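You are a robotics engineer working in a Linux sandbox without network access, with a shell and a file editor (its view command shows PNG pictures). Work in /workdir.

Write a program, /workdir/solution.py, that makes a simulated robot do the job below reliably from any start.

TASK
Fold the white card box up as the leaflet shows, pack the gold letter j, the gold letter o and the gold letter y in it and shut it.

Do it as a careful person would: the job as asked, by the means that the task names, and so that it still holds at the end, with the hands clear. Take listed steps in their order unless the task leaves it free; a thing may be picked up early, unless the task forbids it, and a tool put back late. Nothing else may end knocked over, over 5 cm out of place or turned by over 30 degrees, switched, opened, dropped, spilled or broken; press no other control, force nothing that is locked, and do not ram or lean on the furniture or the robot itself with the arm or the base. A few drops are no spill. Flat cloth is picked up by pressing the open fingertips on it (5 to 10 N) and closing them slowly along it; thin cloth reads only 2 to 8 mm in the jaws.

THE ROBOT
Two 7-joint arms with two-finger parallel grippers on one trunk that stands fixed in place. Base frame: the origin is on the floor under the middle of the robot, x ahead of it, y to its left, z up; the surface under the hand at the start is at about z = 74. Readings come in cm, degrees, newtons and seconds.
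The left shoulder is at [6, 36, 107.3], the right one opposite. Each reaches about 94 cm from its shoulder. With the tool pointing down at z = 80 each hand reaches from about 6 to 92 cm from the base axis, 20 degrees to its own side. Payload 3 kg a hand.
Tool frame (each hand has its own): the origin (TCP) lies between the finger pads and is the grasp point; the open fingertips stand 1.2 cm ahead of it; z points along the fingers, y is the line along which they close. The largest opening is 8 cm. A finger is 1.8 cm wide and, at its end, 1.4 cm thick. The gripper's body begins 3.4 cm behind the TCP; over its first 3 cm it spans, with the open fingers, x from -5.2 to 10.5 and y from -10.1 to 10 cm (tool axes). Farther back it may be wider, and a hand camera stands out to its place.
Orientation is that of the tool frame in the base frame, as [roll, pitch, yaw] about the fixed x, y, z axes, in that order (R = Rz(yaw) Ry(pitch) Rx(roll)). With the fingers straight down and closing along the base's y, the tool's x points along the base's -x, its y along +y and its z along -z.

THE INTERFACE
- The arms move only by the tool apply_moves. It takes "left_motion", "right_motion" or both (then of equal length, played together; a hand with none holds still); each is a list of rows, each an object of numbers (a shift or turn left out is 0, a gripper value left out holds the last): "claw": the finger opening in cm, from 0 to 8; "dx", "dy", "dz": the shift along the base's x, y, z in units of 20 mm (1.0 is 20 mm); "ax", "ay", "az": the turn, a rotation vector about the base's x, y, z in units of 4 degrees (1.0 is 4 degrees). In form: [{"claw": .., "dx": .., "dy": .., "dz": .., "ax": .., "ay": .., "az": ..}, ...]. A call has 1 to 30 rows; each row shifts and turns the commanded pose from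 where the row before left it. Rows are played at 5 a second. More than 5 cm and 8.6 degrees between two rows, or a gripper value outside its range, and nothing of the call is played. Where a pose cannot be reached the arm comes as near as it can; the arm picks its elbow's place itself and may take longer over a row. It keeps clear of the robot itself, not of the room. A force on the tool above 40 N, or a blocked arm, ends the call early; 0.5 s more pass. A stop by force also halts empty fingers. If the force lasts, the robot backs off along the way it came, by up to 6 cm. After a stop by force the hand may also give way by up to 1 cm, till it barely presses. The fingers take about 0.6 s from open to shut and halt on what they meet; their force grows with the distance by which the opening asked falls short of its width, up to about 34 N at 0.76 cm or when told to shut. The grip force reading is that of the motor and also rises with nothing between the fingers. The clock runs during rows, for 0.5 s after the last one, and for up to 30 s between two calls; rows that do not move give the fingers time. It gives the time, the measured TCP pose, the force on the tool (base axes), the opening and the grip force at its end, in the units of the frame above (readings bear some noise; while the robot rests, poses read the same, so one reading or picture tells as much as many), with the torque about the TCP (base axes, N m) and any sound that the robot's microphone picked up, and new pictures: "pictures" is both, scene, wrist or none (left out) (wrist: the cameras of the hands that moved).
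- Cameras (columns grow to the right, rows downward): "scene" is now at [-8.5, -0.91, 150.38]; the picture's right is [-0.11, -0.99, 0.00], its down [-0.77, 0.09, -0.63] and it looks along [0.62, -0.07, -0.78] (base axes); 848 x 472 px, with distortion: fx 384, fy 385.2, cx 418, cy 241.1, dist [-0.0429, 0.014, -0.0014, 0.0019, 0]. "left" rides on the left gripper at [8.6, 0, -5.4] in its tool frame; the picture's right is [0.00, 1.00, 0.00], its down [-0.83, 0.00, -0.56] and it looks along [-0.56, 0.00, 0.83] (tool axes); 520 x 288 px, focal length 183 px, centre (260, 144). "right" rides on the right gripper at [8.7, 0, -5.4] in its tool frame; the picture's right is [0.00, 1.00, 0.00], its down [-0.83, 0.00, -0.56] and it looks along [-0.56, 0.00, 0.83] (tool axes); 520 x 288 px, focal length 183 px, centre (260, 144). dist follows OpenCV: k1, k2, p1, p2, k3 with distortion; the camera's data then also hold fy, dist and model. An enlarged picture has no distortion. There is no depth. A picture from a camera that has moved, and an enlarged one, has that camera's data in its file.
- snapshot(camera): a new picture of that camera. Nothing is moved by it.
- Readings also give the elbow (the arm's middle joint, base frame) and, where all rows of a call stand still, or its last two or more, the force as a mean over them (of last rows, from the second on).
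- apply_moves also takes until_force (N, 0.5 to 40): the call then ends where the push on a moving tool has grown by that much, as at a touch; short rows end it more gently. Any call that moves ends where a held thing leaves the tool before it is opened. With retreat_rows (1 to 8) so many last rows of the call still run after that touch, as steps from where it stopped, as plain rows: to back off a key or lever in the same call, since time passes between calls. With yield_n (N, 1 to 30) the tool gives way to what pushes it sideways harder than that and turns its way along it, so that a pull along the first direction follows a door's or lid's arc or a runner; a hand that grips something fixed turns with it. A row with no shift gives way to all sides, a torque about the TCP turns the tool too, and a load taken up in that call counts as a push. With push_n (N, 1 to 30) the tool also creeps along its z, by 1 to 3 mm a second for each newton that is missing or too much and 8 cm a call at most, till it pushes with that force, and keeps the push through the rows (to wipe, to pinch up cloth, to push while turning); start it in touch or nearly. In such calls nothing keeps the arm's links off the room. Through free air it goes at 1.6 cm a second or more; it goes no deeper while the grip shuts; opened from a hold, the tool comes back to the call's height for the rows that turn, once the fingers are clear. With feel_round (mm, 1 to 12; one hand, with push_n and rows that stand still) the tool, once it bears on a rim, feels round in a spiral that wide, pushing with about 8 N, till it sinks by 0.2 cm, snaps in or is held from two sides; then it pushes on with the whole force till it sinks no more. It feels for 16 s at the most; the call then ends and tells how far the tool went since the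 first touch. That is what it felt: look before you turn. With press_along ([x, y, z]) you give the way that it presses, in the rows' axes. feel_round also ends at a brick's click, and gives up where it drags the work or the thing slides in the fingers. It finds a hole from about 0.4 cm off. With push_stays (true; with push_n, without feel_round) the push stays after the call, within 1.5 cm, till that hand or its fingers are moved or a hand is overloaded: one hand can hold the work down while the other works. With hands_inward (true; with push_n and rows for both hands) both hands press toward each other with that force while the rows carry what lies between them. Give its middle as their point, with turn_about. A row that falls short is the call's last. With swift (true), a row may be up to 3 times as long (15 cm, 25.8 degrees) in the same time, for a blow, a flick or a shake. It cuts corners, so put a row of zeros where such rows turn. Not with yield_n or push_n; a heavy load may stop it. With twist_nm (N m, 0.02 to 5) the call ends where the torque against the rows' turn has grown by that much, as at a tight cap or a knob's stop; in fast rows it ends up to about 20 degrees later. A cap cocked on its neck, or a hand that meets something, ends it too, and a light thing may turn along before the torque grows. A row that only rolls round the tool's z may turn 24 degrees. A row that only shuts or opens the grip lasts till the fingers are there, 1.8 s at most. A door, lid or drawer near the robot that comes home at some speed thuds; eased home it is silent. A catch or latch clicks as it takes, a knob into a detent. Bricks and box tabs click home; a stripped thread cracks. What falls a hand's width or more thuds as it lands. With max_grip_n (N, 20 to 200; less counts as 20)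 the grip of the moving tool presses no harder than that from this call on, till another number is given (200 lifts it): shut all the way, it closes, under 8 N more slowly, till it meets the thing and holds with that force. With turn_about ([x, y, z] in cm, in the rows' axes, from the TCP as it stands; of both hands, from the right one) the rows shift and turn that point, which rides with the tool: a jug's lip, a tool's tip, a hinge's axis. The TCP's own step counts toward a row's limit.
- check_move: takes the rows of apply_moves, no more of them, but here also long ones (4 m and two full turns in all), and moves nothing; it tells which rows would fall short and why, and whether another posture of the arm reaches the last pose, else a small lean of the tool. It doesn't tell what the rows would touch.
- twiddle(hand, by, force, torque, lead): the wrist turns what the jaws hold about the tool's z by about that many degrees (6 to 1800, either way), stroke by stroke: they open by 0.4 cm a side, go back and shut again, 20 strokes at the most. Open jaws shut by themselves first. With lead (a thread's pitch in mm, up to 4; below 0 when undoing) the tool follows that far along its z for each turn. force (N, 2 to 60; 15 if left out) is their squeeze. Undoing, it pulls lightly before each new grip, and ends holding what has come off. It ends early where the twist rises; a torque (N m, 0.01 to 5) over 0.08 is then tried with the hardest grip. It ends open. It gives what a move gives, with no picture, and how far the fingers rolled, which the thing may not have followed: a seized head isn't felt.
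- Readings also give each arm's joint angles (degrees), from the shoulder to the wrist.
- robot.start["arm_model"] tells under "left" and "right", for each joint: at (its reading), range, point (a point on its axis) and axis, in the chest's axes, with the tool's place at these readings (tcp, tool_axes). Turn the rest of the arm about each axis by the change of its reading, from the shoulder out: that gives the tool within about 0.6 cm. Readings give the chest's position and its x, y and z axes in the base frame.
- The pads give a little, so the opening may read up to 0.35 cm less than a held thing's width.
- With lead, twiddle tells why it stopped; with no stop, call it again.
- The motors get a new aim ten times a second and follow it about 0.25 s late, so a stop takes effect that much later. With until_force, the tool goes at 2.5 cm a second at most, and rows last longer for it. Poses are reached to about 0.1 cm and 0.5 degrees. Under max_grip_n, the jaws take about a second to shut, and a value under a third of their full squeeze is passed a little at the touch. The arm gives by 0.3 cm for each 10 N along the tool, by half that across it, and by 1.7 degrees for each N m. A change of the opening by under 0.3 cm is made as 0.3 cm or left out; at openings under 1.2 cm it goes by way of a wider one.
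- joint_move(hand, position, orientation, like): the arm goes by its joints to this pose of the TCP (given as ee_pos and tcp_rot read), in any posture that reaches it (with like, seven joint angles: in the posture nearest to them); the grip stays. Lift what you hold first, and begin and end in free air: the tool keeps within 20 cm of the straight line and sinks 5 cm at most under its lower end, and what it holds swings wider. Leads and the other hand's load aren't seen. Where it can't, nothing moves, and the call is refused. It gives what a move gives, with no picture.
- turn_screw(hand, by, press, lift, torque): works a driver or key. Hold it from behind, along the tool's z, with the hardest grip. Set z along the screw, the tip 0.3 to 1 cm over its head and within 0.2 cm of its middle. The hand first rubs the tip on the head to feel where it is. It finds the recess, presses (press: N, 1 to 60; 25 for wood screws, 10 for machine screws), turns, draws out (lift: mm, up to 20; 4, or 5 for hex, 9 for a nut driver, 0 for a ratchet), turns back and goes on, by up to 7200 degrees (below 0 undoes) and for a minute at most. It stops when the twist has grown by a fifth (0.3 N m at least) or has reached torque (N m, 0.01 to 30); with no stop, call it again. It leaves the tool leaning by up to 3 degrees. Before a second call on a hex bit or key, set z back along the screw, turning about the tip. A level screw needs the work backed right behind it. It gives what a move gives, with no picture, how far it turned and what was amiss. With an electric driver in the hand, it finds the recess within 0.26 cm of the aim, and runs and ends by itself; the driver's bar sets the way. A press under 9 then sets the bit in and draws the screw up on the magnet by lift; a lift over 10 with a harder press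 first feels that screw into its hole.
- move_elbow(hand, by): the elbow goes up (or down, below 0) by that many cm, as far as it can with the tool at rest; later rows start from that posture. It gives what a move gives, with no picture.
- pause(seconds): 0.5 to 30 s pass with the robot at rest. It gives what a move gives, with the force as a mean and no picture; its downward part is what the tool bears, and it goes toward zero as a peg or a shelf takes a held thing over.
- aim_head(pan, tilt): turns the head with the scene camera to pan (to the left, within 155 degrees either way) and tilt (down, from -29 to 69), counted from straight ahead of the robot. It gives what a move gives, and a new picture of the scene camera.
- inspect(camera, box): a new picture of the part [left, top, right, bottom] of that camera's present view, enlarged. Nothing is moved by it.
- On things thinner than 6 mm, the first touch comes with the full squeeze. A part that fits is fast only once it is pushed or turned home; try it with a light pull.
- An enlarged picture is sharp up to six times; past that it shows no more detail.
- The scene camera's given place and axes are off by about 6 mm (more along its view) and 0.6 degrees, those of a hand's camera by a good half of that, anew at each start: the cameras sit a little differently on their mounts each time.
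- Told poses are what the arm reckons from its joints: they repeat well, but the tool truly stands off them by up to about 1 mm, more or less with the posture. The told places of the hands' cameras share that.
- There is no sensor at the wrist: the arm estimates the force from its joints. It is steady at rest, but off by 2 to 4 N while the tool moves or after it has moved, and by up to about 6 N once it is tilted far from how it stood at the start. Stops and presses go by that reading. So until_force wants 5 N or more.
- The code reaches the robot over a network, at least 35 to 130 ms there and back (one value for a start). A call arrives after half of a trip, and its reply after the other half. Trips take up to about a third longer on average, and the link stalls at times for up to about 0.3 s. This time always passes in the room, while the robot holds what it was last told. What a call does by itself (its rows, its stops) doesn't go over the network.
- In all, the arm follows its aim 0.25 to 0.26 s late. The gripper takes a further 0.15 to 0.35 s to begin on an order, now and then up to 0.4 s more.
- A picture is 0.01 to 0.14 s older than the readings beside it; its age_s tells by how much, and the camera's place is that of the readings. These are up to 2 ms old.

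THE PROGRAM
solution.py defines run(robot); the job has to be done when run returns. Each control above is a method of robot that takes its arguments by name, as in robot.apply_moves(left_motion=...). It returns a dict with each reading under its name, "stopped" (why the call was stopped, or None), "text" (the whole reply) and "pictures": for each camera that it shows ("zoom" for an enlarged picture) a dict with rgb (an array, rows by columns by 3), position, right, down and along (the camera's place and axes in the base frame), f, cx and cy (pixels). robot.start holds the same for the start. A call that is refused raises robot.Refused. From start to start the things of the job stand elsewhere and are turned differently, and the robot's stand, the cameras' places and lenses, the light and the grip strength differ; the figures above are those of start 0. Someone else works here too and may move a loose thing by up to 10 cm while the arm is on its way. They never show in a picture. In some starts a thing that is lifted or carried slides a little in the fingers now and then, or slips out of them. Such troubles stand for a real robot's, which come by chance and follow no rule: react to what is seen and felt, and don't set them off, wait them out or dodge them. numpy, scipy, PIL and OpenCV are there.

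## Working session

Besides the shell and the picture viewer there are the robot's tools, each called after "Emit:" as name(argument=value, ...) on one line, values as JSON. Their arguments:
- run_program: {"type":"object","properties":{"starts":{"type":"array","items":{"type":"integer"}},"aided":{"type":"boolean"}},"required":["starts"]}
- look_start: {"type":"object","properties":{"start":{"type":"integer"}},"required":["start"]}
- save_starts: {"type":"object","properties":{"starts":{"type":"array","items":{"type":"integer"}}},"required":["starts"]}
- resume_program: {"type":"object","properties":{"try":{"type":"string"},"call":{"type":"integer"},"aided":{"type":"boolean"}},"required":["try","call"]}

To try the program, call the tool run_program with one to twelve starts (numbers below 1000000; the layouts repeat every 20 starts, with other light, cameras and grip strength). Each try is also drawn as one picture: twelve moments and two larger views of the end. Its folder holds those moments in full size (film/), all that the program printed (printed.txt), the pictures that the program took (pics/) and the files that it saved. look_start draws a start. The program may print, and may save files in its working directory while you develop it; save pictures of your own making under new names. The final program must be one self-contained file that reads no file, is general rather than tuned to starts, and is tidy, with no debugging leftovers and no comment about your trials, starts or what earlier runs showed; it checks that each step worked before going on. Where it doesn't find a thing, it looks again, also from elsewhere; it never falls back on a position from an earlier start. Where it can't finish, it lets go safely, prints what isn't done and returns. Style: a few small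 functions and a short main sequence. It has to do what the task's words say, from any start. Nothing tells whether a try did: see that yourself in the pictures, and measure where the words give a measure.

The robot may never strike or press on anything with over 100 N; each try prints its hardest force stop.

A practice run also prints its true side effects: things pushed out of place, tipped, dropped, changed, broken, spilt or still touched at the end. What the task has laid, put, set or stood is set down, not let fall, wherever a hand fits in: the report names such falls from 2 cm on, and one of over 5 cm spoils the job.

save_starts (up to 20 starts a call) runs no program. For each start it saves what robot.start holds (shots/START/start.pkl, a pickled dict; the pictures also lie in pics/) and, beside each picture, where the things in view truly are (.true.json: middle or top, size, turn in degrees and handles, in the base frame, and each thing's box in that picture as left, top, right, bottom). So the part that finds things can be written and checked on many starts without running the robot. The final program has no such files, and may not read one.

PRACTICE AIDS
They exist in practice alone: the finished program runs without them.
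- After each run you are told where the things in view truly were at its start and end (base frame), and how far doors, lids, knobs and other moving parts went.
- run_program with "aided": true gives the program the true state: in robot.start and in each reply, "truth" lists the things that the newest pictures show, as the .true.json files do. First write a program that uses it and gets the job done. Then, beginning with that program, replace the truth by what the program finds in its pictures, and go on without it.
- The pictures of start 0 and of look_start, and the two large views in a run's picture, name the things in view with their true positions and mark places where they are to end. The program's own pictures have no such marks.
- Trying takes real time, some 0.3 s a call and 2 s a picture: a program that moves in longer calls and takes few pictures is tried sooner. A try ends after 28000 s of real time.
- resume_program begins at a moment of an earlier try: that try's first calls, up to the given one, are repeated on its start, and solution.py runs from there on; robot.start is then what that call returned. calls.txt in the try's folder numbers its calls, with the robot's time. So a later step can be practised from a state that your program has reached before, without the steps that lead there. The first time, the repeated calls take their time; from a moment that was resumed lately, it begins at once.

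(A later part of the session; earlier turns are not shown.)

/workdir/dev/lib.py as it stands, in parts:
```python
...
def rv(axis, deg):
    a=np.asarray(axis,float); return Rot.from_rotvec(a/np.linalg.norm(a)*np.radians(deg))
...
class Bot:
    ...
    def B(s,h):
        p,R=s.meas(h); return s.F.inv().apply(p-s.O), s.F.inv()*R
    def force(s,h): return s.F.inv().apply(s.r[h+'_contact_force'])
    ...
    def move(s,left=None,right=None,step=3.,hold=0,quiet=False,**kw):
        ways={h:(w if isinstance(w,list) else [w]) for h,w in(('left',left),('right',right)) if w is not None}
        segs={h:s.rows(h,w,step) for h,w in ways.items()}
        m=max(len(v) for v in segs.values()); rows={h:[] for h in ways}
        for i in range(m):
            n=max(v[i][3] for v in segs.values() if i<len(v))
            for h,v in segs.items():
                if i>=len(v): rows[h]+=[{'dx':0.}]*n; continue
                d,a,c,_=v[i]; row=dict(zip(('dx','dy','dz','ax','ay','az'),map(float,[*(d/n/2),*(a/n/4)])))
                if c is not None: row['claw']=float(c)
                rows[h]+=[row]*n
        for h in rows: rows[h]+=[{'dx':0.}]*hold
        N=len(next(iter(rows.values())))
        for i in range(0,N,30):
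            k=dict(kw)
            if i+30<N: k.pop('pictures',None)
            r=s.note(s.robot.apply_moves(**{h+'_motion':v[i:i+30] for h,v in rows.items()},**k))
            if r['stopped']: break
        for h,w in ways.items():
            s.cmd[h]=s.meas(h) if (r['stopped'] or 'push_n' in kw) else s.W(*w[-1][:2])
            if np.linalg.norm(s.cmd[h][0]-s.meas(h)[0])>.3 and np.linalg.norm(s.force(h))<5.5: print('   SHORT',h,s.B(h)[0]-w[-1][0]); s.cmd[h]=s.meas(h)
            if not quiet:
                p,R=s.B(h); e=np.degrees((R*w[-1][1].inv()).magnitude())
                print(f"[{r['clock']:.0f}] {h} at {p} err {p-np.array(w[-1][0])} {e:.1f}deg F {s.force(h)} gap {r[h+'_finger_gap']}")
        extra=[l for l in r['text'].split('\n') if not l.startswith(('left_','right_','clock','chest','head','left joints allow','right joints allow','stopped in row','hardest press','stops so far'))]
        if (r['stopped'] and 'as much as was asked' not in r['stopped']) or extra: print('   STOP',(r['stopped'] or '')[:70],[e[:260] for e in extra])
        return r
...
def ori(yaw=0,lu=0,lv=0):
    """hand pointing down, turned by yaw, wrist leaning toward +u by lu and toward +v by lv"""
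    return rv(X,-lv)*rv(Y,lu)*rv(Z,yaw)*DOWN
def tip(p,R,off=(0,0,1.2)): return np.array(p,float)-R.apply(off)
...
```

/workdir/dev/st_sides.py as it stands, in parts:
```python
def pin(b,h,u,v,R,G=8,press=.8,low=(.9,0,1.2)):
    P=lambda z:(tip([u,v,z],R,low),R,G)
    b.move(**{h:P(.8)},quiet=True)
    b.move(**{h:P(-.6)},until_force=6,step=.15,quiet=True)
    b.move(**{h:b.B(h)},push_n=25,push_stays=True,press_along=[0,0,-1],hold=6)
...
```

```bash
cd /workdir; cat runs/027_start0/calls.txt | tr '\n' ';' | sed 's/apply_moves/m/g'; cat <<'E' | dev/mk.sh
def run(robot):
    b=Bot(robot); b.O=np.array([56.5,-12,75.2]); b.F=rv(Z,-3)
    def trial(name,R,off,G,v=1):
        P=lambda u,z:(tip([-u,v,z],R,off),R,G)
        b.move(left=[P(15.5,4),P(14.7,.5)],quiet=True)
        b.move(left=P(14.7,-.6),until_force=6,step=.15,quiet=True)
        z=b.B('left')[0][2]-P(0,0)[0][2]
        b.move(left=P(14.7,z),quiet=True)
        b.move(left=P(13,z),until_force=5,step=.1,quiet=True)
        e=-(b.B('left')[0][0]-P(0,0)[0][0]); print(name,'board %.2f edge %.2f'%(z,e))
        for dz in (0,.1,.2,.3,.5,.8):
            b.move(left=P(e-.6,z+dz),step=.1,hold=2,quiet=True)
            r=robot.snapshot(camera='left'); a=[t['now'] for t in r['truth'] if t['name'].endswith('right side')]
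            print('  ',dz,b.B('left')[0]-P(e,z)[0],b.force('left'),a)
        b.move(left=P(15.5,z+.8),quiet=True)
    trial('x',ori(0,1),(-.9,0,1.2),8)
    trial('x lean out',ori(0,-3),(-.9,0,1.2),0,-4)
    trial('y',ori(-90,-1.5),(0,1.35,1.2),0,-4)
E
```

```text
1 3.9 s joint_move;2 7.2 s joint_move;3 10.2 s m;4 11.2 s m;5 13.2 s m;6 15.1 s m;7 16.3 s m;8 18.1 s m;9 18.8 s m;10 21.3 s m;11 22.7 s m;12 26.7 s m;13 26.7 s snapshot;14 28.9 s m;15 29.0 s snapshot;16 30.6 s m;17 35.2 s m;18 36.2 s m;19 38.0 s m;20 40.0 s m;21 41.0 s m;22 42.7 s m;23 43.6 s m;24 46.4 s m;25 47.8 s m;26 51.7 s m;27 51.8 s snapshot;28 54.0 s m;29 54.1 s snapshot;30 55.6 s m;31 59.2 s m;32 60.3 s m;33 60.4 s snapshot;34 63.6 s m;35 63.7 s snapshot;36 68.5 s m;37 68.5 s snapshot;38 71.3 s m;39 71.4 s snapshot;
```

Emit:
resume_program(try="027_start0", call=20, aided=true)

```text
start 0: the program ran to its end; ended at 92 s after 51 calls; force stops 1, the hardest at 40 N; side effects: letter box is still touched; picture: runs/028_start0/film.png
truly, at the start (base frame, cm): white card box middle [56.5, -11.9, 75.3], turned 177.0 degrees; gold letter j middle [72.7, 12.4, 76.0], turned -86.0 degrees; white card box inside top [56.5, -12.1, 75.5], turned 177.0 degrees; gold letter o middle [58.1, 14.6, 76.0], turned -97.0 degrees; gold letter y middle [49.2, 15.1, 76.0], turned -148.0 degrees; white card box right side middle [45.2, -11.4, 75.3], turned to -0.0 degrees (shut 90.0, open 0.0); white card box right back ear middle [44.7, -22.1, 75.3], turned to 0.0 degrees (shut 90.0, open 0.0); white card box back wall middle [56.0, -22.7, 75.3], turned to -0.0 degrees (shut 90.0, open 0.0); red t-shirt middle [76.0, 37.5, 77.6], its own corners (two of the hem, then the upper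 outer ends) [[75.6, 45.4, 74.5], [76.4, 38.2, 74.5], [66.2, 32.6, 74.5], [83.7, 43.0, 74.5]], the middle of its top edge [73.7, 29.1, 74.9], 20% lying open; shirt basket middle [75.1, 37.8, 78.0], turned -180.0 degrees; white card box right front ear middle [45.7, -0.6, 75.3], turned to -0.0 degrees (shut 90.0, open 0.0); white card box right lid wing middle [45.3, -32.9, 75.3], turned to 0.0 degrees (shut 90.0, open 0.0); white card box front wall middle [57.0, -1.1, 75.3], turned to -0.0 degrees (shut 90.0, open 0.0); white card box lid middle [55.5, -33.0, 75.3], turned to 0.0 degrees (shut 90.0, open 0.0); white card box left side middle [67.8, -12.5, 75.3], turned to -0.0 degrees (shut 90.0, open 0.0); packing board middle [67.2, -15.1, 74.6], turned -93.0 degrees
truly, at the end (base frame, cm): white card box middle [56.9, -12.0, 75.3], turned 177.0 degrees; gold letter j middle [72.7, 12.4, 76.0], turned -86.0 degrees; white card box inside top [56.9, -12.2, 75.5], turned 177.0 degrees; gold letter o middle [58.1, 14.6, 76.0], turned -97.0 degrees; gold letter y middle [49.2, 15.1, 76.0], turned -148.0 degrees; white card box back wall middle [56.3, -22.8, 75.3], turned to -0.0 degrees (shut 90.0, open 0.0); packing board middle [67.2, -15.1, 74.6], turned -93.0 degrees; white card box right side middle [45.6, -11.4, 75.4], turned to 1.3 degrees (shut 90.0, open 0.0); white card box left side middle [68.2, -12.7, 75.4], turned to 0.1 degrees (shut 90.0, open 0.0); white card box right back ear middle [45.0, -22.1, 75.4], turned to 0.1 degrees (shut 90.0, open 0.0); white card box left back ear middle [67.6, -23.4, 75.4], turned to 0.1 degrees (shut 90.0, open 0.0); white card box front wall middle [57.5, -1.2, 75.4], turned to 0.0 degrees (shut 90.0, open 0.0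); white card box right front ear middle [46.3, -0.6, 75.4], turned to 0.0 degrees (shut 90.0, open 0.0); white card box lid middle [55.7, -33.1, 75.3], turned to 0.0 degrees (shut 90.0, open 0.0); white card box left front ear middle [68.8, -1.9, 75.4], turned to 0.0 degrees (shut 90.0, open 0.0); white card box wall top middle [57.7, 1.8, 75.4], turned to -0.0 degrees (shut 90.0, open 0.0)
truly, parts that move: white card box right side turns from 90 (shut) to 0 (open) degrees: -0 at the start, -0 to 4.3 on the way, 1.3 at the end; white card box right back ear turns from 90 (shut) to 0 (open) degrees: 0 at the start, 0 to 0.1 on the way, 0.1 at the end; white card box back wall turns from 90 (shut) to 0 (open) degrees: -0 at the start, -0 to 0.1 on the way, -0 at the end; white card box right front ear turns from 90 (shut) to 0 (open) degrees: -0 at the start, -0 to -0 on the way, 0 at the end; white card box right lid wing turns from 90 (shut) to 0 (open) degrees: 0 at the start, 0 to 0 on the way, 0 at the end; white card box front wall turns from 90 (shut) to 0 (open) degrees: -0 at the start, -0 to -0 on the way, 0 at the end; white card box lid turns from 90 (shut) to 0 (open) degrees: 0 at the start, -0.1 to 0 on the way, 0 at the end; white card box left side turns from 90 (shut) to 0 (open) degrees: -0 at the start, -0 to 1.3 on the way, 0.1 at the end
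x board 0.03 edge 14.01
   0 [ 0.16 -0.03 -0.01] [-11.     1.63   1.  ] [0.1]
   0.1 [ 0.2  -0.03  0.06] [-10.19   1.37  -0.3 ] [0.6]
   0.2 [ 0.23 -0.02  0.1 ] [-10.47   1.15  -0.4 ] [1.1]
   0.3 [ 0.27 -0.    0.23] [-10.43   0.35  -0.6 ] [2.7]
   0.5 [ 0.31 -0.    0.36] [-7.87 -0.71 -1.2 ] [4.3]
   0.8 [ 0.7  -0.02  0.78] [-0.76  1.16 -1.4 ] [1.0]
x lean out board 0.07 edge 13.79
   0 [ 0.05 -0.09  0.01] [-12.57  -0.96   3.2 ] [0.8]
   0.1 [ 0.07 -0.04  0.02] [-12.33  -1.65   1.  ] [0.8]
   0.2 [ 0.1  -0.03  0.07] [-11.82  -1.92  -0.3 ] [1.3]
   0.3 [ 0.14 -0.03  0.18] [-12.33   0.16  -0.6 ] [2.7]
   0.5 [0.7  0.03 0.47] [-1.09 -0.16 -0.4 ] [1.3]
   0.8 [0.67 0.06 0.73] [-1.99 -0.3  -1.4 ] [1.3]
   STOP stopped in row 13 (left hand): the force on the tool passed its limit  []
y board 2.35 edge 14.79
   0 [ 0.36 -0.1   0.05] [-9.37 -0.89 -0.3 ] [1.3]
   0.1 [ 0.35 -0.09  0.12] [-8.76 -0.96 -0.9 ] [1.3]
   0.2 [ 0.33 -0.08  0.23] [-8.46 -1.04 -1.3 ] [1.3]
   0.3 [ 0.31 -0.05  0.28] [-8.23 -1.53 -1.8 ] [1.3]
   0.5 [ 0.38 -0.01  0.39] [-7.93 -1.52 -2.3 ] [1.3]
   0.8 [0.6  0.06 0.77] [-6.16  1.08 -0.3 ] [1.3]
```

```bash
cd /workdir; cat <<'E' | dev/mk.sh
def run(robot):
    b=Bot(robot); b.O=np.array([56.5,-12,75.2]); b.F=rv(Z,-3)
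    E=[14]
    def trial(name,R,off,G,v,pre,step,H=1.):
        P=lambda u,z:(tip([-u,v,z],R,off),R,G)
        b.move(left=[P(E[0]+.7,.5)],quiet=True)
        b.move(left=P(E[0]+.7,-.6),until_force=6,step=.15,quiet=True)
        z=b.B('left')[0][2]-P(0,0)[0][2]
        b.move(left=P(E[0]+.7,z),quiet=True)
        b.move(left=P(E[0]-1,z),until_force=5,step=.1,quiet=True)
        e=E[0]=-(b.B('left')[0][0]-P(0,0)[0][0])
        b.move(left=P(e-pre,z),step=.2,hold=1,quiet=True); f=b.force('left')
        b.move(left=P(e-pre-.1,z+H),step=step,hold=1,quiet=True)
        r=robot.snapshot(camera='left'); a=[t['now'] for t in r['truth'] if t['name'].endswith('right side')]
        print(name,pre,step,'z %.2f e %.2f'%(z,e),f,b.B('left')[0]-P(e,z)[0],b.force('left'),a)
        b.move(left=P(e+.7,z+H),quiet=True)
    for pre,step in ((.55,.04),(.55,.3),(.85,.04),(.85,.3)):
        trial('x',ori(0,1),(-.9,0,1.2),8,0,pre,step)
    b.move(left=([-22,2,6],ori(-90),8),quiet=True)
    for pre,step in ((.55,.04),(.55,.3),(.85,.3)):
        trial('y',ori(-90,-1.5),(0,5.35,1.2),8,-1,pre,step)
E
```

```text
(no output)
```

Emit:
resume_program(try="027_start0", call=20, aided=true)

```text
start 0: the program ran to its end; ended at 127 s after 57 calls; force stops 0; side effects: letter box is still touched; picture: runs/029_start0/film.png
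truly, at the start (base frame, cm): white card box middle [56.5, -11.9, 75.3], turned 177.0 degrees; gold letter j middle [72.7, 12.4, 76.0], turned -86.0 degrees; white card box inside top [56.5, -12.1, 75.5], turned 177.0 degrees; gold letter o middle [58.1, 14.6, 76.0], turned -97.0 degrees; gold letter y middle [49.2, 15.1, 76.0], turned -148.0 degrees; white card box right side middle [45.2, -11.4, 75.3], turned to -0.0 degrees (shut 90.0, open 0.0); white card box right back ear middle [44.7, -22.1, 75.3], turned to 0.0 degrees (shut 90.0, open 0.0); white card box back wall middle [56.0, -22.7, 75.3], turned to -0.0 degrees (shut 90.0, open 0.0); red t-shirt middle [76.0, 37.5, 77.6], its own corners (two of the hem, then the upper outer ends) [[75.6, 45.4, 74.5], [76.4, 38.2, 74.5], [66.2, 32.6, 74.5], [83.7, 43.0, 74.5]], the middle of its top edge [73.7, 29.1, 74.9], 20% lying open; shirt basket middle [75.1, 37.8, 78.0], turned -180.0 degrees; white card box right front ear middle [45.7, -0.6, 75.3], turned to -0.0 degrees (shut 90.0, open 0.0); white card box right lid wing middle [45.3, -32.9, 75.3], turned to 0.0 degrees (shut 90.0, open 0.0); white card box front wall middle [57.0, -1.1, 75.3], turned to -0.0 degrees (shut 90.0, open 0.0); white card box lid middle [55.5, -33.0, 75.3], turned to 0.0 degrees (shut 90.0, open 0.0); white card box left side middle [67.8, -12.5, 75.3], turned to -0.0 degrees (shut 90.0, open 0.0); packing board middle [67.2, -15.1, 74.6], turned -93.0 degrees
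truly, at the end (base frame, cm): white card box middle [56.7, -11.9, 75.3], turned 177.0 degrees; gold letter j middle [72.9, 12.4, 76.0], turned -86.0 degrees; white card box inside top [56.6, -12.1, 75.5], turned 177.0 degrees; gold letter o middle [58.2, 14.6, 76.0], turned -97.0 degrees; gold letter y middle [49.4, 15.1, 76.0], turned -148.0 degrees; white card box back wall middle [56.0, -22.7, 75.3], turned to 0.2 degrees (shut 90.0, open 0.0); packing board middle [67.3, -15.1, 74.6], turned -93.0 degrees; white card box left side middle [68.0, -12.6, 75.4], turned to 0.1 degrees (shut 90.0, open 0.0); white card box right side middle [45.4, -11.2, 75.4], turned to 0.9 degrees (shut 90.0, open 0.0); white card box left back ear middle [67.3, -23.3, 75.4], turned to 0.2 degrees (shut 90.0, open 0.0); white card box right back ear middle [44.7, -22.0, 75.4], turned to 0.1 degrees (shut 90.0, open 0.0); white card box front wall middle [57.3, -1.1, 75.4], turned to 0.0 degrees (shut 90.0, open 0.0); white card box lid middle [55.4, -33.0, 75.4], turned to -0.2 degrees (shut 90.0, open 0.0); white card box left front ear middle [68.6, -1.9, 75.4], turned to -0.0 degrees (shut 90.0, open 0.0); white card box wall top middle [57.5, 1.9, 75.4], turned to -0.0 degrees (shut 90.0, open 0.0); white card box inner wall middle [57.7, 4.8, 75.4], turned to -0.0 degrees (shut 90.0, open 0.0)
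truly, parts that move: white card box right side turns from 90 (shut) to 0 (open) degrees: -0 at the start, -0 to 1 on the way, 0.9 at the end; white card box right back ear turns from 90 (shut) to 0 (open) degrees: 0 at the start, 0 to 0.1 on the way, 0.1 at the end; white card box back wall turns from 90 (shut) to 0 (open) degrees: -0 at the start, -0 to 0.2 on the way, 0.2 at the end; white card box right front ear turns from 90 (shut) to 0 (open) degrees: -0 at the start, -0 to -0 on the way, 0 at the end; white card box right lid wing turns from 90 (shut) to 0 (open) degrees: 0 at the start, 0 to 0 on the way, 0 at the end; white card box front wall turns from 90 (shut) to 0 (open) degrees: -0 at the start, -0 to 0.1 on the way, 0 at the end; white card box lid turns from 90 (shut) to 0 (open) degrees: 0 at the start, -0.2 to 0 on the way, -0.2 at the end; white card box left side turns from 90 (shut) to 0 (open) degrees: -0 at the start, -0 to 0.1 on the way, 0.1 at the end
x 0.55 0.04 z 0.02 e 14.05 [-10.29   1.36   3.  ] [0.63 0.   0.99] [-1.89 -0.3   0.1 ] [1.0]
x 0.55 0.3 z 0.00 e 14.67 [-3.69  1.61  4.5 ] [ 0.63 -0.    0.94] [-1.41  0.13 -0.9 ] [1.0]
x 0.85 0.04 z -0.63 e 15.21 [-21.42   5.49   6.5 ] [ 0.87 -0.03  1.01] [-2.1  -0.11 -1.2 ] [0.9]
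x 0.85 0.3 z -0.58 e 15.19 [-19.68   2.97   1.1 ] [1.02 0.06 0.96] [-0.54  0.77  0.2 ] [0.9]
y 0.55 0.04 z -0.65 e 15.12 [-13.58   3.09   0.4 ] [0.1  0.07 0.53] [-11.89  -0.42 -10.8 ] [0.9]
y 0.55 0.3 z -0.57 e 15.14 [-13.44   0.5    5.  ] [0.12 0.03 0.47] [-12.47  -0.95  -9.  ] [0.9]
y 0.85 0.3 z -0.70 e 15.13 [-17.43   7.7    2.1 ] [0.16 0.08 0.17] [-15.67   2.88 -16.7 ] [0.9]
```

```bash
cd /workdir; cat runs/016_start0/printed.txt; for r in 005 006 007 008 009 010; do echo == $r; sed -n '/^def run/,$p' runs/${r}_start0/solution.py | head -24; cut -c1-170 runs/${r}_start0/printed.txt | head -22; done
```

```text
0 0 1.28 sharp 1.2 [-1.45  0.83  1.6 ]
-8 0 1.38 sharp 1.31 [-2.65  0.96  1.2 ]
-16 0 1.47 sharp 1.4 [-0.97  1.35  1.  ]
-26 0 1.56 sharp 1.47 [-0.66  1.17 -0.1 ]
8 0 1.41 sharp 1.31 [-0.86  1.06  1.1 ]
16 0 1.48 sharp 1.4 [-1.09  1.75  2.5 ]
30 0 1.55 sharp 1.49 [-0.86  1.06  2.7 ]
45 0 1.52 sharp 1.48 [-2.03  0.59  1.9 ]
0 -8 1.43 sharp 1.38 [-2.17  1.29  3.6 ]
0 -16 1.58 sharp 1.53 [-2.56  1.17  2.1 ]
0 16 1.58 sharp 1.53 [-1.82  0.41  2.6 ]
== 005
def run(robot):
    b=Bot(robot); b.frame()
    b.move(left=([5,2,12],DOWN,0),right=([-15.3,0,12],DOWN,0))
    b.move(left=([5,2,2.2],DOWN),right=([-15.3,0,2.2],DOWN))
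    b.move(left=([5,2,0.5],DOWN),until_force=6,step=.3)
    b.move(left=b.B('left'),push_n=10,push_stays=True,hold=5)
    b.move(right=([-15.3,0,0.5],DOWN),until_force=6,step=.2)
    z=b.B('right')[0][2]
    b.move(right=([-15.3,0,1.28],DOWN),hold=3)
    b.move(right=([-14.0,0,1.28],DOWN),until_force=6,step=.1)
    b.angles(b.note(robot.inspect(camera='scene',box=[360,170,570,290])))
    u=b.B('right')[0][0]
    for a in (10,20,35,50,70):
        t=np.radians(a)
        b.move(right=([u+5.35*(1-np.cos(t))+.1,0,1.28+5.35*np.sin(t)*(1 if a<40 else .8)],DOWN),step=.3,hold=2)
        print(b.force('left'))
        b.angles(b.note(robot.inspect(camera='scene',box=[360,170,570,290])))
[5] left at [ 4.97  1.99 12.03] err [-0.03 -0.01  0.03] 0.2deg F [-1.5   0.02 -0.3 ] gap 0.0
[5] right at [-15.22   0.02  11.95] err [ 0.08  0.02 -0.05] 0.5deg F [-1.43  0.63  1.9 ] gap 0.0
[6] left at [4.92 1.94 2.32] err [-0.08 -0.06  0.12] 0.2deg F [-2.72 -1.54 -0.3 ] gap 0.0
[6] right at [-15.26   0.09   2.2 ] err [0.04 0.09 0.  ] 0.4deg F [-2.4   1.88  0.8 ] gap 0.0
[8] left at [4.95 1.98 1.5 ] err [-0.05 -0.02  1.  ] 0.2deg F [-3.04 -1.16 -1.3 ] gap 0.0
   STOP stopped in row 5 (left hand): the force on the tool changed by as much as was asked; the commanded pose now lies on the row's line, as far along as the tool got [
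[10] left at [5.05 1.92 1.51] err [ 0.09 -0.07  0.01] 0.2deg F [-4.5  -0.14 10.4 ] gap 0.0
[12] right at [-15.28   0.1    1.29] err [0.02 0.1  0.79] 0.3deg F [-1.66  1.01 -0.4 ] gap 0.0
   STOP stopped in row 8 (right hand): the force on the tool changed by as much as was asked; the commanded pose now lies on the row's line, as far along as the tool got 
[13] right at [-15.29   0.01   1.31] err [0.01 0.01 0.03] 0.3deg F [-1.14  0.74  0.5 ] gap 0.0
[14] right at [-15.05   0.02   1.29] err [-1.05  0.02  0.01] 0.4deg F [-3.15  0.94  2.8 ] gap 0.0
   STOP stopped in row 4 (right hand): the force on the tool changed by as much as was asked; the commanded pose now lies on the row's line, as far along as the tool got 
    {'right side': 0.0, 'left side': 0.0, 'front wall': 0.0, 'left front ear': 0.0, 'right front ear': -0.0, 'right back ear': 0.0, 'wall top': -0.0, 'back wall': 0.0, 'l
[16] right at [-14.89  -0.05   2.17] err [-0.02 -0.05 -0.04] 0.4deg F [-1.68  1.51  0.2 ] gap 0.0
[-4.18 -0.42 10.2 ]
    {'right side': 0.0, 'left side': 0.0, 'front wall': 0.0, 'left front ear': 0.0, 'right front ear': -0.0, 'right back ear': 0.0, 'wall top': -0.0, 'back wall': 0.0, 'l
[18] right at [-14.89  -0.05   2.16] err [-0.26 -0.05 -0.95] 0.3deg F [-1.58  1.42  0.2 ] gap 0.0
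[-4.18 -0.52 10.2 ]
    {'right side': 0.0, 'left side': 0.0, 'front wall': 0.0, 'left front ear': 0.0, 'right front ear': -0.0, 'right back ear': 0.0, 'wall top': -0.0, 'back wall': 0.0, 'l
[20] right at [-14.89  -0.05   2.16] err [-0.9  -0.05 -2.19] 0.3deg F [-1.48  1.52  0.1 ] gap 0.0
[-3.97 -0.61 10.2 ]
    {'right side': 0.0, 'left side': 0.0, 'front wall': 0.0, 'left front ear': 0.0, 'right front ear': -0.0, 'right back ear': 0.0, 'wall top': -0.0, 'back wall': 0.0, 'l
== 006
def run(robot):
    b=Bot(robot); b.frame()
    RL=ori(0,10,20); RR=ori(0,-5,0)
    b.move(left=([3,5,12],RL,0),right=([-15.6,-2,12],RR,0))
    b.move(left=([3,5,2.5],RL),right=([-15.6,-2,2.2],RR))
    b.move(left=([3,5,0.5],RL),until_force=6,step=.3)
    b.move(left=b.B('left'),push_n=10,push_stays=True,hold=5)
    b.move(right=([-15.6,-2,0.5],RR),until_force=6,step=.2)
    z=b.B('right')[0][2]+.08
    b.move(right=([-15.6,-2,z],RR),hold=3)
    b.move(right=([-14.0,-2,z],RR),until_force=6,step=.1)
    b.wrist('left')
    u=b.B('right')[0][0]
    for a in (10,20,35,50,70):
        t=np.radians(a)
        b.move(right=([u+5.35*(1-np.cos(t))+.1,-2,z+5.35*np.sin(t)*(1 if a<40 else .8)],RR),step=.3,hold=2)
        print(b.force('left'))
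        b.wrist('left');b.wrist('right')
[3] left at [ 2.94  4.96 12.07] err [-0.06 -0.04  0.07] 0.1deg F [-2.71  1.96  0.9 ] gap 0.0
[3] right at [-15.67  -1.98  11.99] err [-0.07  0.02 -0.01] 0.2deg F [-1.42  0.43  1.9 ] gap 0.0
[5] left at [2.94 5.   2.48] err [-0.06  0.   -0.02] 0.1deg F [-1.38 -0.37  0.1 ] gap 0.0
[5] right at [-15.55  -1.96   2.19] err [ 0.05  0.04 -0.01] 0.2deg F [-0.25  0.89  1.1 ] gap 0.0
[6] left at [2.99 4.98 1.95] err [-0.01 -0.02  1.45] 0.2deg F [-2.79 -0.25  3.6 ] gap 0.0
   STOP stopped in row 4 (left hand): the force on the tool changed by as much []
[8] left at [3.01 4.92 1.8 ] err [ 0.01 -0.06 -0.15] 0.2deg F [-4.75  2.66 10.9 ] gap 0.0
[10] right at [-15.63  -1.98   1.24] err [-0.03  0.02  0.74] 0.1deg F [-3.24  0.63  2.8 ] gap 0.0
   STOP stopped in row 8 (right hand): the force on the tool changed by as muc []
[12] right at [-15.53  -1.99   1.34] err [0.07 0.01 0.02] 0.1deg F [-2.25  2.79  0.7 ] gap 0.0
[15] right at [-14.38  -2.09   1.33] err [-0.38 -0.09  0.01] 0.3deg F [-2.53  0.57  1.  ] gap 0.0
   STOP stopped in row 16 (right hand): the force on the tool changed by as mu []
    bw=0 fw=0 iw=-0 lbe=0 lfe=0 ls=0 rbe=0 rfe=0 rs=0 wt=-0 [([56.9, -12.2, 75.3], 179.0, 0)]
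[17] right at [-14.15  -1.95   2.24] err [ 0.05  0.05 -0.01] 0.4deg F [-1.97  1.3  -0.2 ] gap 0.0
[-1.49  1.72 11.2 ]
    bw=0 fw=0 iw=-0 lbe=0 lfe=0 ls=0 rbe=0 rfe=0 rs=1 wt=-0 [([56.9, -12.2, 75.3], 179.0, 0)]
    bw=0 fw=0 iw=-0 lbe=0 lfe=0 ls=0 rbe=0 rfe=0 rs=1 wt=-0 [([56.9, -12.2, 75.3], 179.0, 0)]
[19] right at [-13.89  -1.92   3.09] err [ 0.07  0.08 -0.06] 0.4deg F [-0.87  1.26  1.2 ] gap 0.0
[-1.38  1.53 11.2 ]
    bw=0 fw=0 iw=-0 lbe=0 lfe=0 ls=0 rbe=0 rfe=0 rs=1 wt=-0 [([56.9, -12.2, 75.3], 179.0, 0)]
    bw=0 fw=0 iw=-0 lbe=0 lfe=0 ls=0 rbe=0 rfe=0 rs=1 wt=-0 [([56.9, -12.2, 75.3], 179.0, 0)]
[21] right at [-13.31  -1.93   4.41] err [0.01 0.07 0.02] 0.4deg F [-1.81  0.11  0.8 ] gap 0.0
== 007
def run(robot):
    b=Bot(robot); b.frame()
    RL=ori(0,10,20); RR=ori(0,-5,0)
    b.move(left=([3,1.5,12],RL,0),right=([-15.6,0,12],RR,0),quiet=True)
    b.move(left=([3,1.5,2.5],RL),right=([-15.6,0,2.2],RR),quiet=True)
    b.move(left=([3,1.5,0.5],RL),until_force=6,step=.3,quiet=True)
    b.move(left=b.B('left'),push_n=15,push_stays=True,hold=5)
    z=1.38
    b.move(right=([-15.6,1,z],RR),hold=3)
    for u in (-15.1,-14.9,-14.75,-14.6):
        b.move(right=([u,1,z],RR),hold=3,step=.1); print(b.force('left'))
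    b.wrist('left')
    for a in (3,10,20,35,50,70):
        t=np.radians(a)
        b.move(right=([u+5.35*(1-np.cos(t))+.1,1,z+5.35*np.sin(t)*(1 if a<40 else .8)],RR),step=.3,hold=2)
        print(b.force('left'))
        b.wrist('right')
   STOP stopped in row 5 (left hand): the force on the tool changed by as much []
[8] left at [3.14 1.32 1.71] err [-0.01 -0.1  -0.25] 0.6deg F [-2.14  6.5  13.8 ] gap 0.0
[10] right at [-15.59   1.03   1.45] err [0.01 0.03 0.07] 0.2deg F [-2.19 -0.31  0.2 ] gap 0.0
[12] right at [-15.11   1.02   1.42] err [-0.01  0.02  0.04] 0.2deg F [-1.27  1.34  0.3 ] gap 0.0
[-2.4   5.68 15.6 ]
[14] right at [-14.95   1.04   1.46] err [-0.05  0.04  0.08] 0.2deg F [-3.06  1.04  0.4 ] gap 0.0
[-2.29  5.39 15.5 ]
[15] right at [-14.82   1.02   1.41] err [-0.07  0.02  0.03] 0.3deg F [-3.24  0.73  0.1 ] gap 0.0
[-2.07  5.2  15.4 ]
[17] right at [-14.81   1.02   1.39] err [-0.21  0.02  0.01] 0.4deg F [-6.25  0.77  0.2 ] gap 0.0
[-1.75  4.81 15.2 ]
    bw=0 fw=0 iw=-0 lbe=0 lfe=0 ls=0 rbe=0 rfe=-0 rs=0 wt=-0 [([56.6, -12.1, 75.3], 177.0, 0)]
[18] right at [-14.48   1.06   1.71] err [0.02 0.06 0.05] 0.2deg F [-2.51  2.07 -0.1 ] gap 0.0
[-1.94  4.6  15.3 ]
    bw=0 fw=0 iw=-0 lbe=0 lfe=0 ls=0 rbe=0 rfe=-0 rs=0 wt=-0 [([56.6, -12.1, 75.3], 177.0, 0)]
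[20] right at [-14.46   1.05   2.34] err [-0.04  0.05  0.03] 0.2deg F [-0.97  1.35 -0.1 ] gap 0.0
[-1.83  4.41 15.3 ]
    bw=0 fw=0 iw=-0 lbe=0 lfe=0 ls=0 rbe=0 rfe=-0 rs=0 wt=-0 [([56.6, -12.1, 75.3], 177.0, 0)]
[22] right at [-14.21   1.06   3.25] err [-0.04  0.06  0.04] 0.2deg F [-0.19  1.69  0.1 ] gap 0.0
[-1.63  4.42 15.1 ]
    bw=0 fw=0 iw=-0 lbe=0 lfe=0 ls=0 rbe=0 rfe=-0 rs=0 wt=-0 [([56.6, -12.1, 75.3], 177.0, 0)]
[24] right at [-13.53   1.03   4.52] err [-0.    0.03  0.07] 0.2deg F [-1.06  1.05  0.8 ] gap 0.0
== 008
def run(robot):
    b=Bot(robot); b.frame()
    # tool y along u ; yaw 90: tool y -> -u, camera toward -v
    def pose(A,th,gap,yaw=90):
        R=ori(yaw,-th,0); s=1 if yaw==90 else -1
        return tip(A,R,(0,-s*gap/2,1.2)),R,gap
    b.move(left=([-2,28,20],ori(90)),right=pose([-6.4,0,8],2,8),quiet=True)
    b.move(right=pose([-6.4,0,1.2],2,8),quiet=True)
    b.move(right=pose([-6.4,0,-1],2,8),until_force=8,step=.2)
    z=b.B('right')[0][2]-1.2+.14
    print(z)
    b.move(right=pose([-6.4,0,z-.15],2,8),hold=3)
    b.move(right=pose([-6.4,0,z-.15],2,7.4),hold=6,step=.05); print(b.r['right_grasp_force'],b.r['right_moment'])
    b.look(15,(-8,0,0))
    for th,g in ((5,7.4),(9,7.1),(14,6.8),(19,6.5)):
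        b.move(right=pose([-6.4,0,z-.15],th,g),hold=5,step=.05); print(b.r['right_grasp_force'],b.r['right_moment'])
        b.wrist('right')
    b.move(right=pose([-6.4,0,z-.15],th,8),hold=5,step=.05)
    b.wrist('right')
    b.move(right=pose([-7.4,0,10],th,8),hold=5)
    b.wrist('right')
[6] right at [-10.47   0.     1.43] err [-0.04  0.    1.37] 0.1deg F [-0.62  0.37  2.9 ] gap 8.0
   STOP stopped in row 8 (right hand): the force on the tool changed by as muc []
0.36999999999999245
[7] right at [-10.46   0.     1.42] err [-0.03  0.    0.14] 0.1deg F [-1.88 -0.4   7.5 ] gap 7.99
[11] right at [-10.24   0.06   1.45] err [-0.1   0.06  0.16] 0.2deg F [-5.53  0.51  8.2 ] gap 7.4
0.6 [-0.15, -0.05, -0.03]
    bw=0 fw=0 iw=-0 ls=0 lid=-0 rbe=0 rfe=0 rlw=0 rs=0 wt=-0 [([56.6, -11.9, 75.3], 177.0, 0)]
[13] right at [-10.29   0.1    1.6 ] err [-0.1   0.1   0.51] 1.2deg F [-5.   -1.96 14.  ] gap 7.42
1.5 [0.01, 0.7, 0.0]
    bw=0 fw=0 iw=-0 ls=0 lid=-0 rbe=0 rfe=0 rlw=0 rs=0 wt=-0 [([56.6, -11.9, 75.3], 177.0, 0)]
[16] right at [-10.43   0.11   1.81] err [-0.34  0.11  0.96] 2.1deg F [-13.27  -4.8   25.3 ] gap 7.25
4.5 [0.12, 1.38, 0.16]
    bw=0 fw=0 iw=-0 ls=0 lid=-0 rbe=0 rfe=0 rlw=0 rs=0 wt=-0 [([56.6, -11.9, 75.3], 177.0, 0)]
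[18] right at [-10.56   0.18   2.02] err [-0.57  0.18  1.46] 6.1deg F [-2.88  3.35  5.  ] gap 6.77
   STOP stopped in row 5 (right hand): the force on the tool passed its limit  ['stops so far: 1, the hardest at 40 N']
0.0 [-0.1, -0.03, -0.16]
    bw=-0 fw=0 iw=-0 ls=0 lid=0 rbe=0 rfe=0 rlw=0 rs=-0 wt=-0 [([56.6, -11.8, 75.4], 177.0, 0)]
[23] right at [-10.57   0.19   2.22] err [-0.71  0.19  1.92] 6.9deg F [-3.21  2.03  5.9 ] gap 6.46
   STOP stopped in row 24 (right hand): the force on the tool passed its limit ['stops so far: 2, the hardest at 43 N']
0.1 [0.01, -0.15, -0.12]
    bw=-0 fw=0 iw=-0 ls=0 lid=0 rbe=0 rfe=0 rlw=0 rs=-0 wt=-0 [([56.9, -12.0, 75.4], 177.0, 0)]
[30] right at [-10.69   0.31   2.41] err [-0.12  0.31  2.36] 5.2deg F [-1.52  2.32  2.6 ] gap 7.99
== 009
def run(robot):
    b=Bot(robot); b.frame()
    def pose(A,th,gap,yaw=90):
        R=ori(yaw,th,0); s=1 if yaw==90 else -1
        return tip(A,R,(0,-s*(gap/2+(1.35 if th>0 else 0)),1.2))+([1.35,0,0] if th>0 else 0*X),R,gap
    b.move(left=([-2,28,20],ori(90)),right=pose([-6.4,0,8],-1.5,8),quiet=True)
    b.move(right=pose([-6.4,0,1.2],-1.5,8),quiet=True)
    b.move(right=pose([-6.4,0,-1],-1.5,8),until_force=8,step=.2)
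    z=b.B('right')[0][2]-1.2+.1-.35
    b.move(right=pose([-6.4,0,z],-1.5,8),hold=3)
    b.move(right=pose([-6.4,0,z],-1.5,7.2),hold=6,step=.1); print(b.r['right_grasp_force'],b.r['right_moment'])
    for th,g in ((2,7.2),(6,6.9),(12,6.6),(18,6.3)):
        b.move(right=pose([-6.4,0,z],th,g),hold=5,step=.1); print(b.r['right_grasp_force'],b.r['right_moment'])
        b.wrist('right')
    b.move(right=pose([-6.4,0,z],th,8),hold=5,step=.1)
    b.wrist('right')
    b.move(right=pose([-7.4,0,10],th,8),hold=5)
    b.wrist('right')
[6] right at [-10.43   0.     1.45] err [-0.    0.    1.36] 0.5deg F [-1.83  0.5   2.7 ] gap 8.0
   STOP stopped in row 8 (right hand): the force on the tool changed by as muc []
[7] right at [-10.41  -0.01   1.43] err [ 0.02 -0.01  0.34] 0.4deg F [-1.98 -0.5  10.  ] gap 7.97
[10] right at [-10.06   0.05   1.44] err [-0.03  0.05  0.33] 0.5deg F [-4.88  1.35 11.  ] gap 7.21
0.8 [-0.12, -0.25, -0.09]
[12] right at [-9.93  0.03  1.68] err [0.03 0.03 0.31] 0.6deg F [-2.46  3.08  7.2 ] gap 7.17
0.1 [-0.17, -0.4, -0.1]
    bw=0 fw=0 iw=-0 ls=0 lid=-0 rbe=0 rfe=0 rlw=0 rs=1 wt=-0 [([56.8, -11.8, 75.3], 177.0, 0)]
[15] right at [-9.69  0.08  1.96] err [0.01 0.08 0.26] 0.7deg F [-3.34  0.63  8.8 ] gap 6.83
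0.1 [-0.08, -0.47, -0.08]
    bw=0 fw=0 iw=-0 ls=0 lid=-0 rbe=0 rfe=0 rlw=0 rs=1 wt=-0 [([56.8, -11.8, 75.3], 177.0, 0)]
[18] right at [-9.37  0.05  2.42] err [-0.02  0.05  0.28] 0.7deg F [-3.42  2.12  9.5 ] gap 6.47
0.1 [-0.16, -0.38, -0.11]
    bw=0 fw=0 iw=-0 ls=0 lid=-0 rbe=0 rfe=0 rlw=0 rs=1 wt=-0 [([56.7, -11.8, 75.3], 178.0, 0)]
[20] right at [-9.04  0.09  2.85] err [-0.08  0.09  0.32] 0.6deg F [-3.45  0.92  9.5 ] gap 6.45
0.1 [-0.19, -0.44, -0.13]
    bw=0 fw=0 iw=-0 ls=0 lid=-0 rbe=0 rfe=0 rlw=0 rs=1 wt=-0 [([56.7, -11.7, 75.3], 178.0, 0)]
[25] right at [-9.54  0.08  3.08] err [0.23 0.08 0.29] 0.5deg F [ 0.9  -0.05  7.4 ] gap 8.0
    bw=0 fw=0 iw=-0 ls=0 lid=-0 rbe=0 rfe=0 rlw=0 rs=1 wt=0 [([57.0, -11.8, 75.3], 177.0, 0)]
[28] right at [-10.88  -0.05  12.74] err [-0.11 -0.05 -0.05] 0.6deg F [-0.56  1.07  1.3 ] gap 8.0
    bw=-0 fw=0 iw=-0 ls=0 lid=0 rbe=0 rfe=0 rlw=0 rs=1 wt=0 [([56.9, -11.8, 75.3], 177.0, 0)]
== 010
def run(robot):
    b=Bot(robot); b.frame()
    RR=ori(90,0,-10); RL=ori(0,0,6); g=4
    P=lambda v,z:(tip([1.5,v,z],RL,(0,g/2,1.2)),RL,g)
    b.move(left=P(19.7,8),right=([1.5,-4,10],RR,8),quiet=True)
    b.move(left=P(19.7,1),right=([1.5,-4,2.2],RR,8),quiet=True)
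    b.move(right=([1.5,-4,0],RR),until_force=8,step=.3,quiet=True)
    b.move(right=b.B('right'),push_n=22,push_stays=True,hold=5)
    b.move(left=P(19.7,-.5),until_force=6,step=.15)
    z=b.B('left')[0][2]-P(0,0)[0][2]; print(z)
    b.move(left=P(19.7,z),hold=2)
    b.move(left=P(18.7,z),hold=2,step=.15); print(b.force('right'))
    for a in (2,5,10,20,30):
        t=np.radians(a)
        b.move(left=P(18.7-11.1*(1-np.cos(t)),z+11.1*np.sin(t)),step=.2,hold=2)
        b.wrist('left')
    b.move(left=P(23,z+11.1*np.sin(t)),hold=2)
    b.wrist('left')
   STOP stopped in row 4 (right hand): the force on the tool changed by as muc []
[7] right at [ 1.63 -3.95  1.67] err [ 0.08  0.07 -0.04] 0.2deg F [-6.12 -3.63 21.5 ] gap 8.0
[9] left at [ 1.39 17.75  1.6 ] err [-0.11 -0.09  0.7 ] 0.2deg F [-1.02  0.35  0.3 ] gap 4.0
   STOP stopped in row 8 (left hand): the force on the tool changed by as much []
0.19751679902275932
[11] left at [ 1.52 17.86  1.6 ] err [0.02 0.03 0.  ] 0.2deg F [-1.54  0.72  0.2 ] gap 4.0
[13] left at [ 1.54 17.35  1.57] err [ 0.04  0.52 -0.03] 0.4deg F [-1.29 11.15 -0.9 ] gap 4.14
[-4.37 -2.53 20.8 ]
[14] left at [ 1.54 17.35  1.85] err [ 0.04  0.52 -0.14] 0.4deg F [ 0.25 10.53 -2.7 ] gap 4.12
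    bw=0 fw=1 iw=0 lbe=0 lfe=-0 ls=0 rbe=0 rfe=-0 rs=0 wt=0 [([56.7, -11.8, 75.3], 177.0, 0)]
[16] left at [ 1.57 17.32  2.44] err [ 0.07  0.52 -0.13] 0.3deg F [-1.12  9.95 -1.4 ] gap 4.12
    bw=0 fw=2 iw=2 lbe=0 lfe=-0 ls=0 rbe=0 rfe=-0 rs=0 wt=3 [([56.7, -11.8, 75.3], 177.0, 0)]
[18] left at [ 1.59 17.13  3.43] err [ 0.09  0.46 -0.1 ] 0.3deg F [-1.96  8.81 -0.3 ] gap 4.12
    bw=0 fw=4 iw=6 lbe=0 lfe=-0 ls=0 rbe=0 rfe=-0 rs=0 wt=6 [([56.7, -11.9, 75.3], 177.0, 0)]
[21] left at [ 1.54 16.23  5.36] err [ 0.04  0.07 -0.04] 0.2deg F [-1.29 -0.17 -1.2 ] gap 4.0
    bw=0 fw=-0 iw=0 lbe=0 lfe=-0 ls=0 rbe=0 rfe=-0 rs=0 wt=-0 [([56.7, -11.8, 75.3], 177.0, 0)]
[24] left at [ 1.58 15.39  7.17] err [0.08 0.04 0.02] 0.2deg F [-1.92 -1.6  -0.6 ] gap 4.0
    bw=0 fw=-0 iw=0 lbe=0 lfe=-0 ls=0 rbe=0 rfe=-0 rs=0 wt=-0 [([56.7, -11.8, 75.3], 177.0, 0)]
[26] left at [ 1.55 21.21  7.17] err [0.05 0.07 0.02] 0.2deg F [-1.72  0.31 -0.6 ] gap 4.0
    bw=0 fw=-0 iw=0 lbe=0 lfe=-0 ls=0 lid=-0 rbe=0 rs=0 wt=-0 [([56.7, -11.8, 75.3], 177.0, 0)]
```

```bash
cd /workdir
cat <<'E' | dev/mk.sh
def run(robot):
    b=Bot(robot); b.O=np.array([56.5,-12,75.2]); b.F=rv(Z,-3)
    def trial(name,R,off,G,v,pre,N=9):
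        P=lambda u,z:(tip([-u,v,z],R,off),R,G)
        b.move(left=[P(14.5,2),P(14.5,.4)],quiet=True)
        b.move(left=P(14.5,-.4),until_force=6,step=.15,quiet=True)
        z=b.B('left')[0][2]-P(0,0)[0][2]+.03
        b.move(left=P(14.5,z),quiet=True)
        b.move(left=P(13,z),until_force=6,step=.1,quiet=True)
        e=-(b.B('left')[0][0]-P(0,0)[0][0]); print(name,pre,'z %.2f e %.2f'%(z,e)); out=[]
        for dz in np.arange(N)*.14:
            b.move(left=P(e-pre-dz*dz/10.7,z+dz),step=.2,quiet=True)
            r=robot.snapshot(camera='left'); a=[t['now'] for t in r['truth'] if t['name'].endswith('right side')][0]
            d=b.B('left')[0]-P(e,z)[0]; f=b.force('left')
            out.append('%.2f/%.2f/%.2f P%.0f,%.1f'%(d[0],d[2],np.radians(a)*5.35,-f[0],f[2]))
            if -f[0]<3.5: break
        print('   ',' | '.join(out))
        b.move(left=[P(e+.5,z+dz),P(e+.5,3)],quiet=True)
    trial('x2',ori(0,1),(-.9,0,1.2),8,0,.6)
    trial('x1',ori(0,1,-4),(-.9,-5.35,1.2),8,-4,.6)
    trial('x1in',ori(0,6,-1.5),(-.9,-5.35,1.2),8,-4,.6)
    b.move(left=([-22,2,6],ori(-90),8),quiet=True)
    trial('y',ori(-90,-1.5),(0,5.35,1.2),8,-1,.6)
    trial('y in',ori(-90,3),(0,5.35,1.2),8,-1,.6)
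E
```

```text
(no output)
```

Emit:
resume_program(try="027_start0", call=20, aided=true)

```text
start 0: the program ran to its end; ended at 119 s after 110 calls; force stops 0; side effects: letter box is still touched; picture: runs/030_start0/film.png
truly, at the start (base frame, cm): white card box middle [56.5, -11.9, 75.3], turned 177.0 degrees; gold letter j middle [72.7, 12.4, 76.0], turned -86.0 degrees; white card box inside top [56.5, -12.1, 75.5], turned 177.0 degrees; gold letter o middle [58.1, 14.6, 76.0], turned -97.0 degrees; gold letter y middle [49.2, 15.1, 76.0], turned -148.0 degrees; white card box right side middle [45.2, -11.4, 75.3], turned to -0.0 degrees (shut 90.0, open 0.0); white card box right back ear middle [44.7, -22.1, 75.3], turned to 0.0 degrees (shut 90.0, open 0.0); white card box back wall middle [56.0, -22.7, 75.3], turned to -0.0 degrees (shut 90.0, open 0.0); red t-shirt middle [76.0, 37.5, 77.6], its own corners (two of the hem, then the upper outer ends) [[75.6, 45.4, 74.5], [76.4, 38.2, 74.5], [66.2, 32.6, 74.5], [83.7, 43.0, 74.5]], the middle of its top edge [73.7, 29.1, 74.9], 20% lying open; shirt basket middle [75.1, 37.8, 78.0], turned -180.0 degrees; white card box right front ear middle [45.7, -0.6, 75.3], turned to -0.0 degrees (shut 90.0, open 0.0); white card box right lid wing middle [45.3, -32.9, 75.3], turned to 0.0 degrees (shut 90.0, open 0.0); white card box front wall middle [57.0, -1.1, 75.3], turned to -0.0 degrees (shut 90.0, open 0.0); white card box lid middle [55.5, -33.0, 75.3], turned to 0.0 degrees (shut 90.0, open 0.0); white card box left side middle [67.8, -12.5, 75.3], turned to -0.0 degrees (shut 90.0, open 0.0); packing board middle [67.2, -15.1, 74.6], turned -93.0 degrees
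truly, at the end (base frame, cm): white card box middle [56.9, -12.0, 75.3], turned 176.0 degrees; gold letter j middle [72.7, 12.4, 76.0], turned -86.0 degrees; white card box inside top [56.9, -12.2, 75.5], turned 176.0 degrees; gold letter o middle [58.1, 14.6, 76.0], turned -97.0 degrees; gold letter y middle [49.2, 15.1, 76.0], turned -148.0 degrees; white card box back wall middle [56.2, -22.8, 75.3], turned to 0.1 degrees (shut 90.0, open 0.0); packing board middle [67.2, -15.1, 74.6], turned -93.0 degrees; white card box left side middle [68.2, -12.7, 75.4], turned to 0.1 degrees (shut 90.0, open 0.0); white card box right side middle [45.6, -11.3, 75.3], turned to 0.1 degrees (shut 90.0, open 0.0); white card box left back ear middle [67.5, -23.4, 75.4], turned to 0.1 degrees (shut 90.0, open 0.0); white card box right back ear middle [44.9, -22.0, 75.4], turned to 0.1 degrees (shut 90.0, open 0.0); white card box front wall middle [57.5, -1.2, 75.3], turned to -0.0 degrees (shut 90.0, open 0.0); white card box lid middle [55.6, -33.1, 75.4], turned to -0.1 degrees (shut 90.0, open 0.0); white card box left front ear middle [68.8, -2.0, 75.4], turned to -0.0 degrees (shut 90.0, open 0.0); white card box wall top middle [57.7, 1.8, 75.4], turned to -0.0 degrees (shut 90.0, open 0.0); white card box inner wall middle [57.9, 4.7, 75.4], turned to -0.0 degrees (shut 90.0, open 0.0)
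truly, parts that move: white card box right side turns from 90 (shut) to 0 (open) degrees: -0 at the start, -0 to 10.7 on the way, 0.1 at the end; white card box right back ear turns from 90 (shut) to 0 (open) degrees: 0 at the start, 0 to 0.1 on the way, 0.1 at the end; white card box back wall turns from 90 (shut) to 0 (open) degrees: -0 at the start, -0 to 0.1 on the way, 0.1 at the end; white card box right front ear turns from 90 (shut) to 0 (open) degrees: -0 at the start, -0 to -0 on the way, 0 at the end; white card box right lid wing turns from 90 (shut) to 0 (open) degrees: 0 at the start, 0 to 0 on the way, 0 at the end; white card box front wall turns from 90 (shut) to 0 (open) degrees: -0 at the start, -0 to -0 on the way, -0 at the end; white card box lid turns from 90 (shut) to 0 (open) degrees: 0 at the start, -0.1 to 0 on the way, -0.1 at the end; white card box left side turns from 90 (shut) to 0 (open) degrees: -0 at the start, -0 to 0.1 on the way, 0.1 at the end
x2 0.6 z 0.04 e 13.98
    0.13/-0.00/0.00 P12,2.8 | 0.16/0.05/0.05 P10,-1.1 | 0.18/0.18/0.19 P10,-1.3 | 0.21/0.29/0.29 P11,-1.0 | 0.23/0.41/0.43 P11,-0.9 | 0.27/0.51/0.51 P11,-1.1 | 0.30/0.65/0.49 P11,-1.2 | 0.68/0.92/0.07 P1,-0.2
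x1 0.6 z 0.04 e 13.79
    0.10/-0.03/0.00 P12,1.7 | 0.13/-0.01/0.01 P13,0.1 | 0.15/0.11/0.14 P12,-0.8 | 0.15/0.23/0.25 P10,-1.0 | 0.18/0.44/0.45 P10,-0.6 | 0.19/0.56/0.57 P12,-0.7 | 0.76/0.79/0.07 P1,0.3
x1in 0.6 z 0.03 e 13.74
    0.05/-0.02/0.05 P14,5.5 | 0.08/-0.01/0.06 P12,1.4 | 0.07/0.12/0.19 P12,0.2 | 0.10/0.20/0.26 P12,-0.3 | 0.10/0.33/0.39 P13,-0.3 | 0.14/0.52/0.60 P12,-1.0 | 0.16/0.59/0.66 P13,-1.3 | 0.19/0.76/0.85 P12,-2.2 | 0.23/0.86/0.96 P13,-2.3
y 0.6 z 0.05 e 13.74
    0.13/0.04/0.00 P14,2.4 | 0.13/0.05/0.00 P13,0.6 | 0.14/0.11/0.07 P13,-0.6 | 0.14/0.26/0.21 P12,-0.7 | 0.18/0.40/0.34 P13,-1.0 | 0.21/0.52/0.49 P11,-1.6 | 0.23/0.66/0.61 P11,-1.5 | 0.23/0.81/0.76 P11,-1.9 | 0.27/0.90/0.91 P12,-1.8
y in 0.6 z 0.06 e 13.74
    0.15/-0.02/0.00 P15,0.2 | 0.16/0.05/0.06 P16,-0.9 | 0.18/0.19/0.19 P15,-0.8 | 0.20/0.33/0.35 P14,-1.1 | 0.20/0.46/0.48 P13,-0.6 | 0.24/0.62/0.63 P14,-0.6 | 0.26/0.74/0.75 P14,-1.5 | 0.35/0.85/0.89 P14,-1.9 | 0.35/0.97/1.00 P13,-1.5
```

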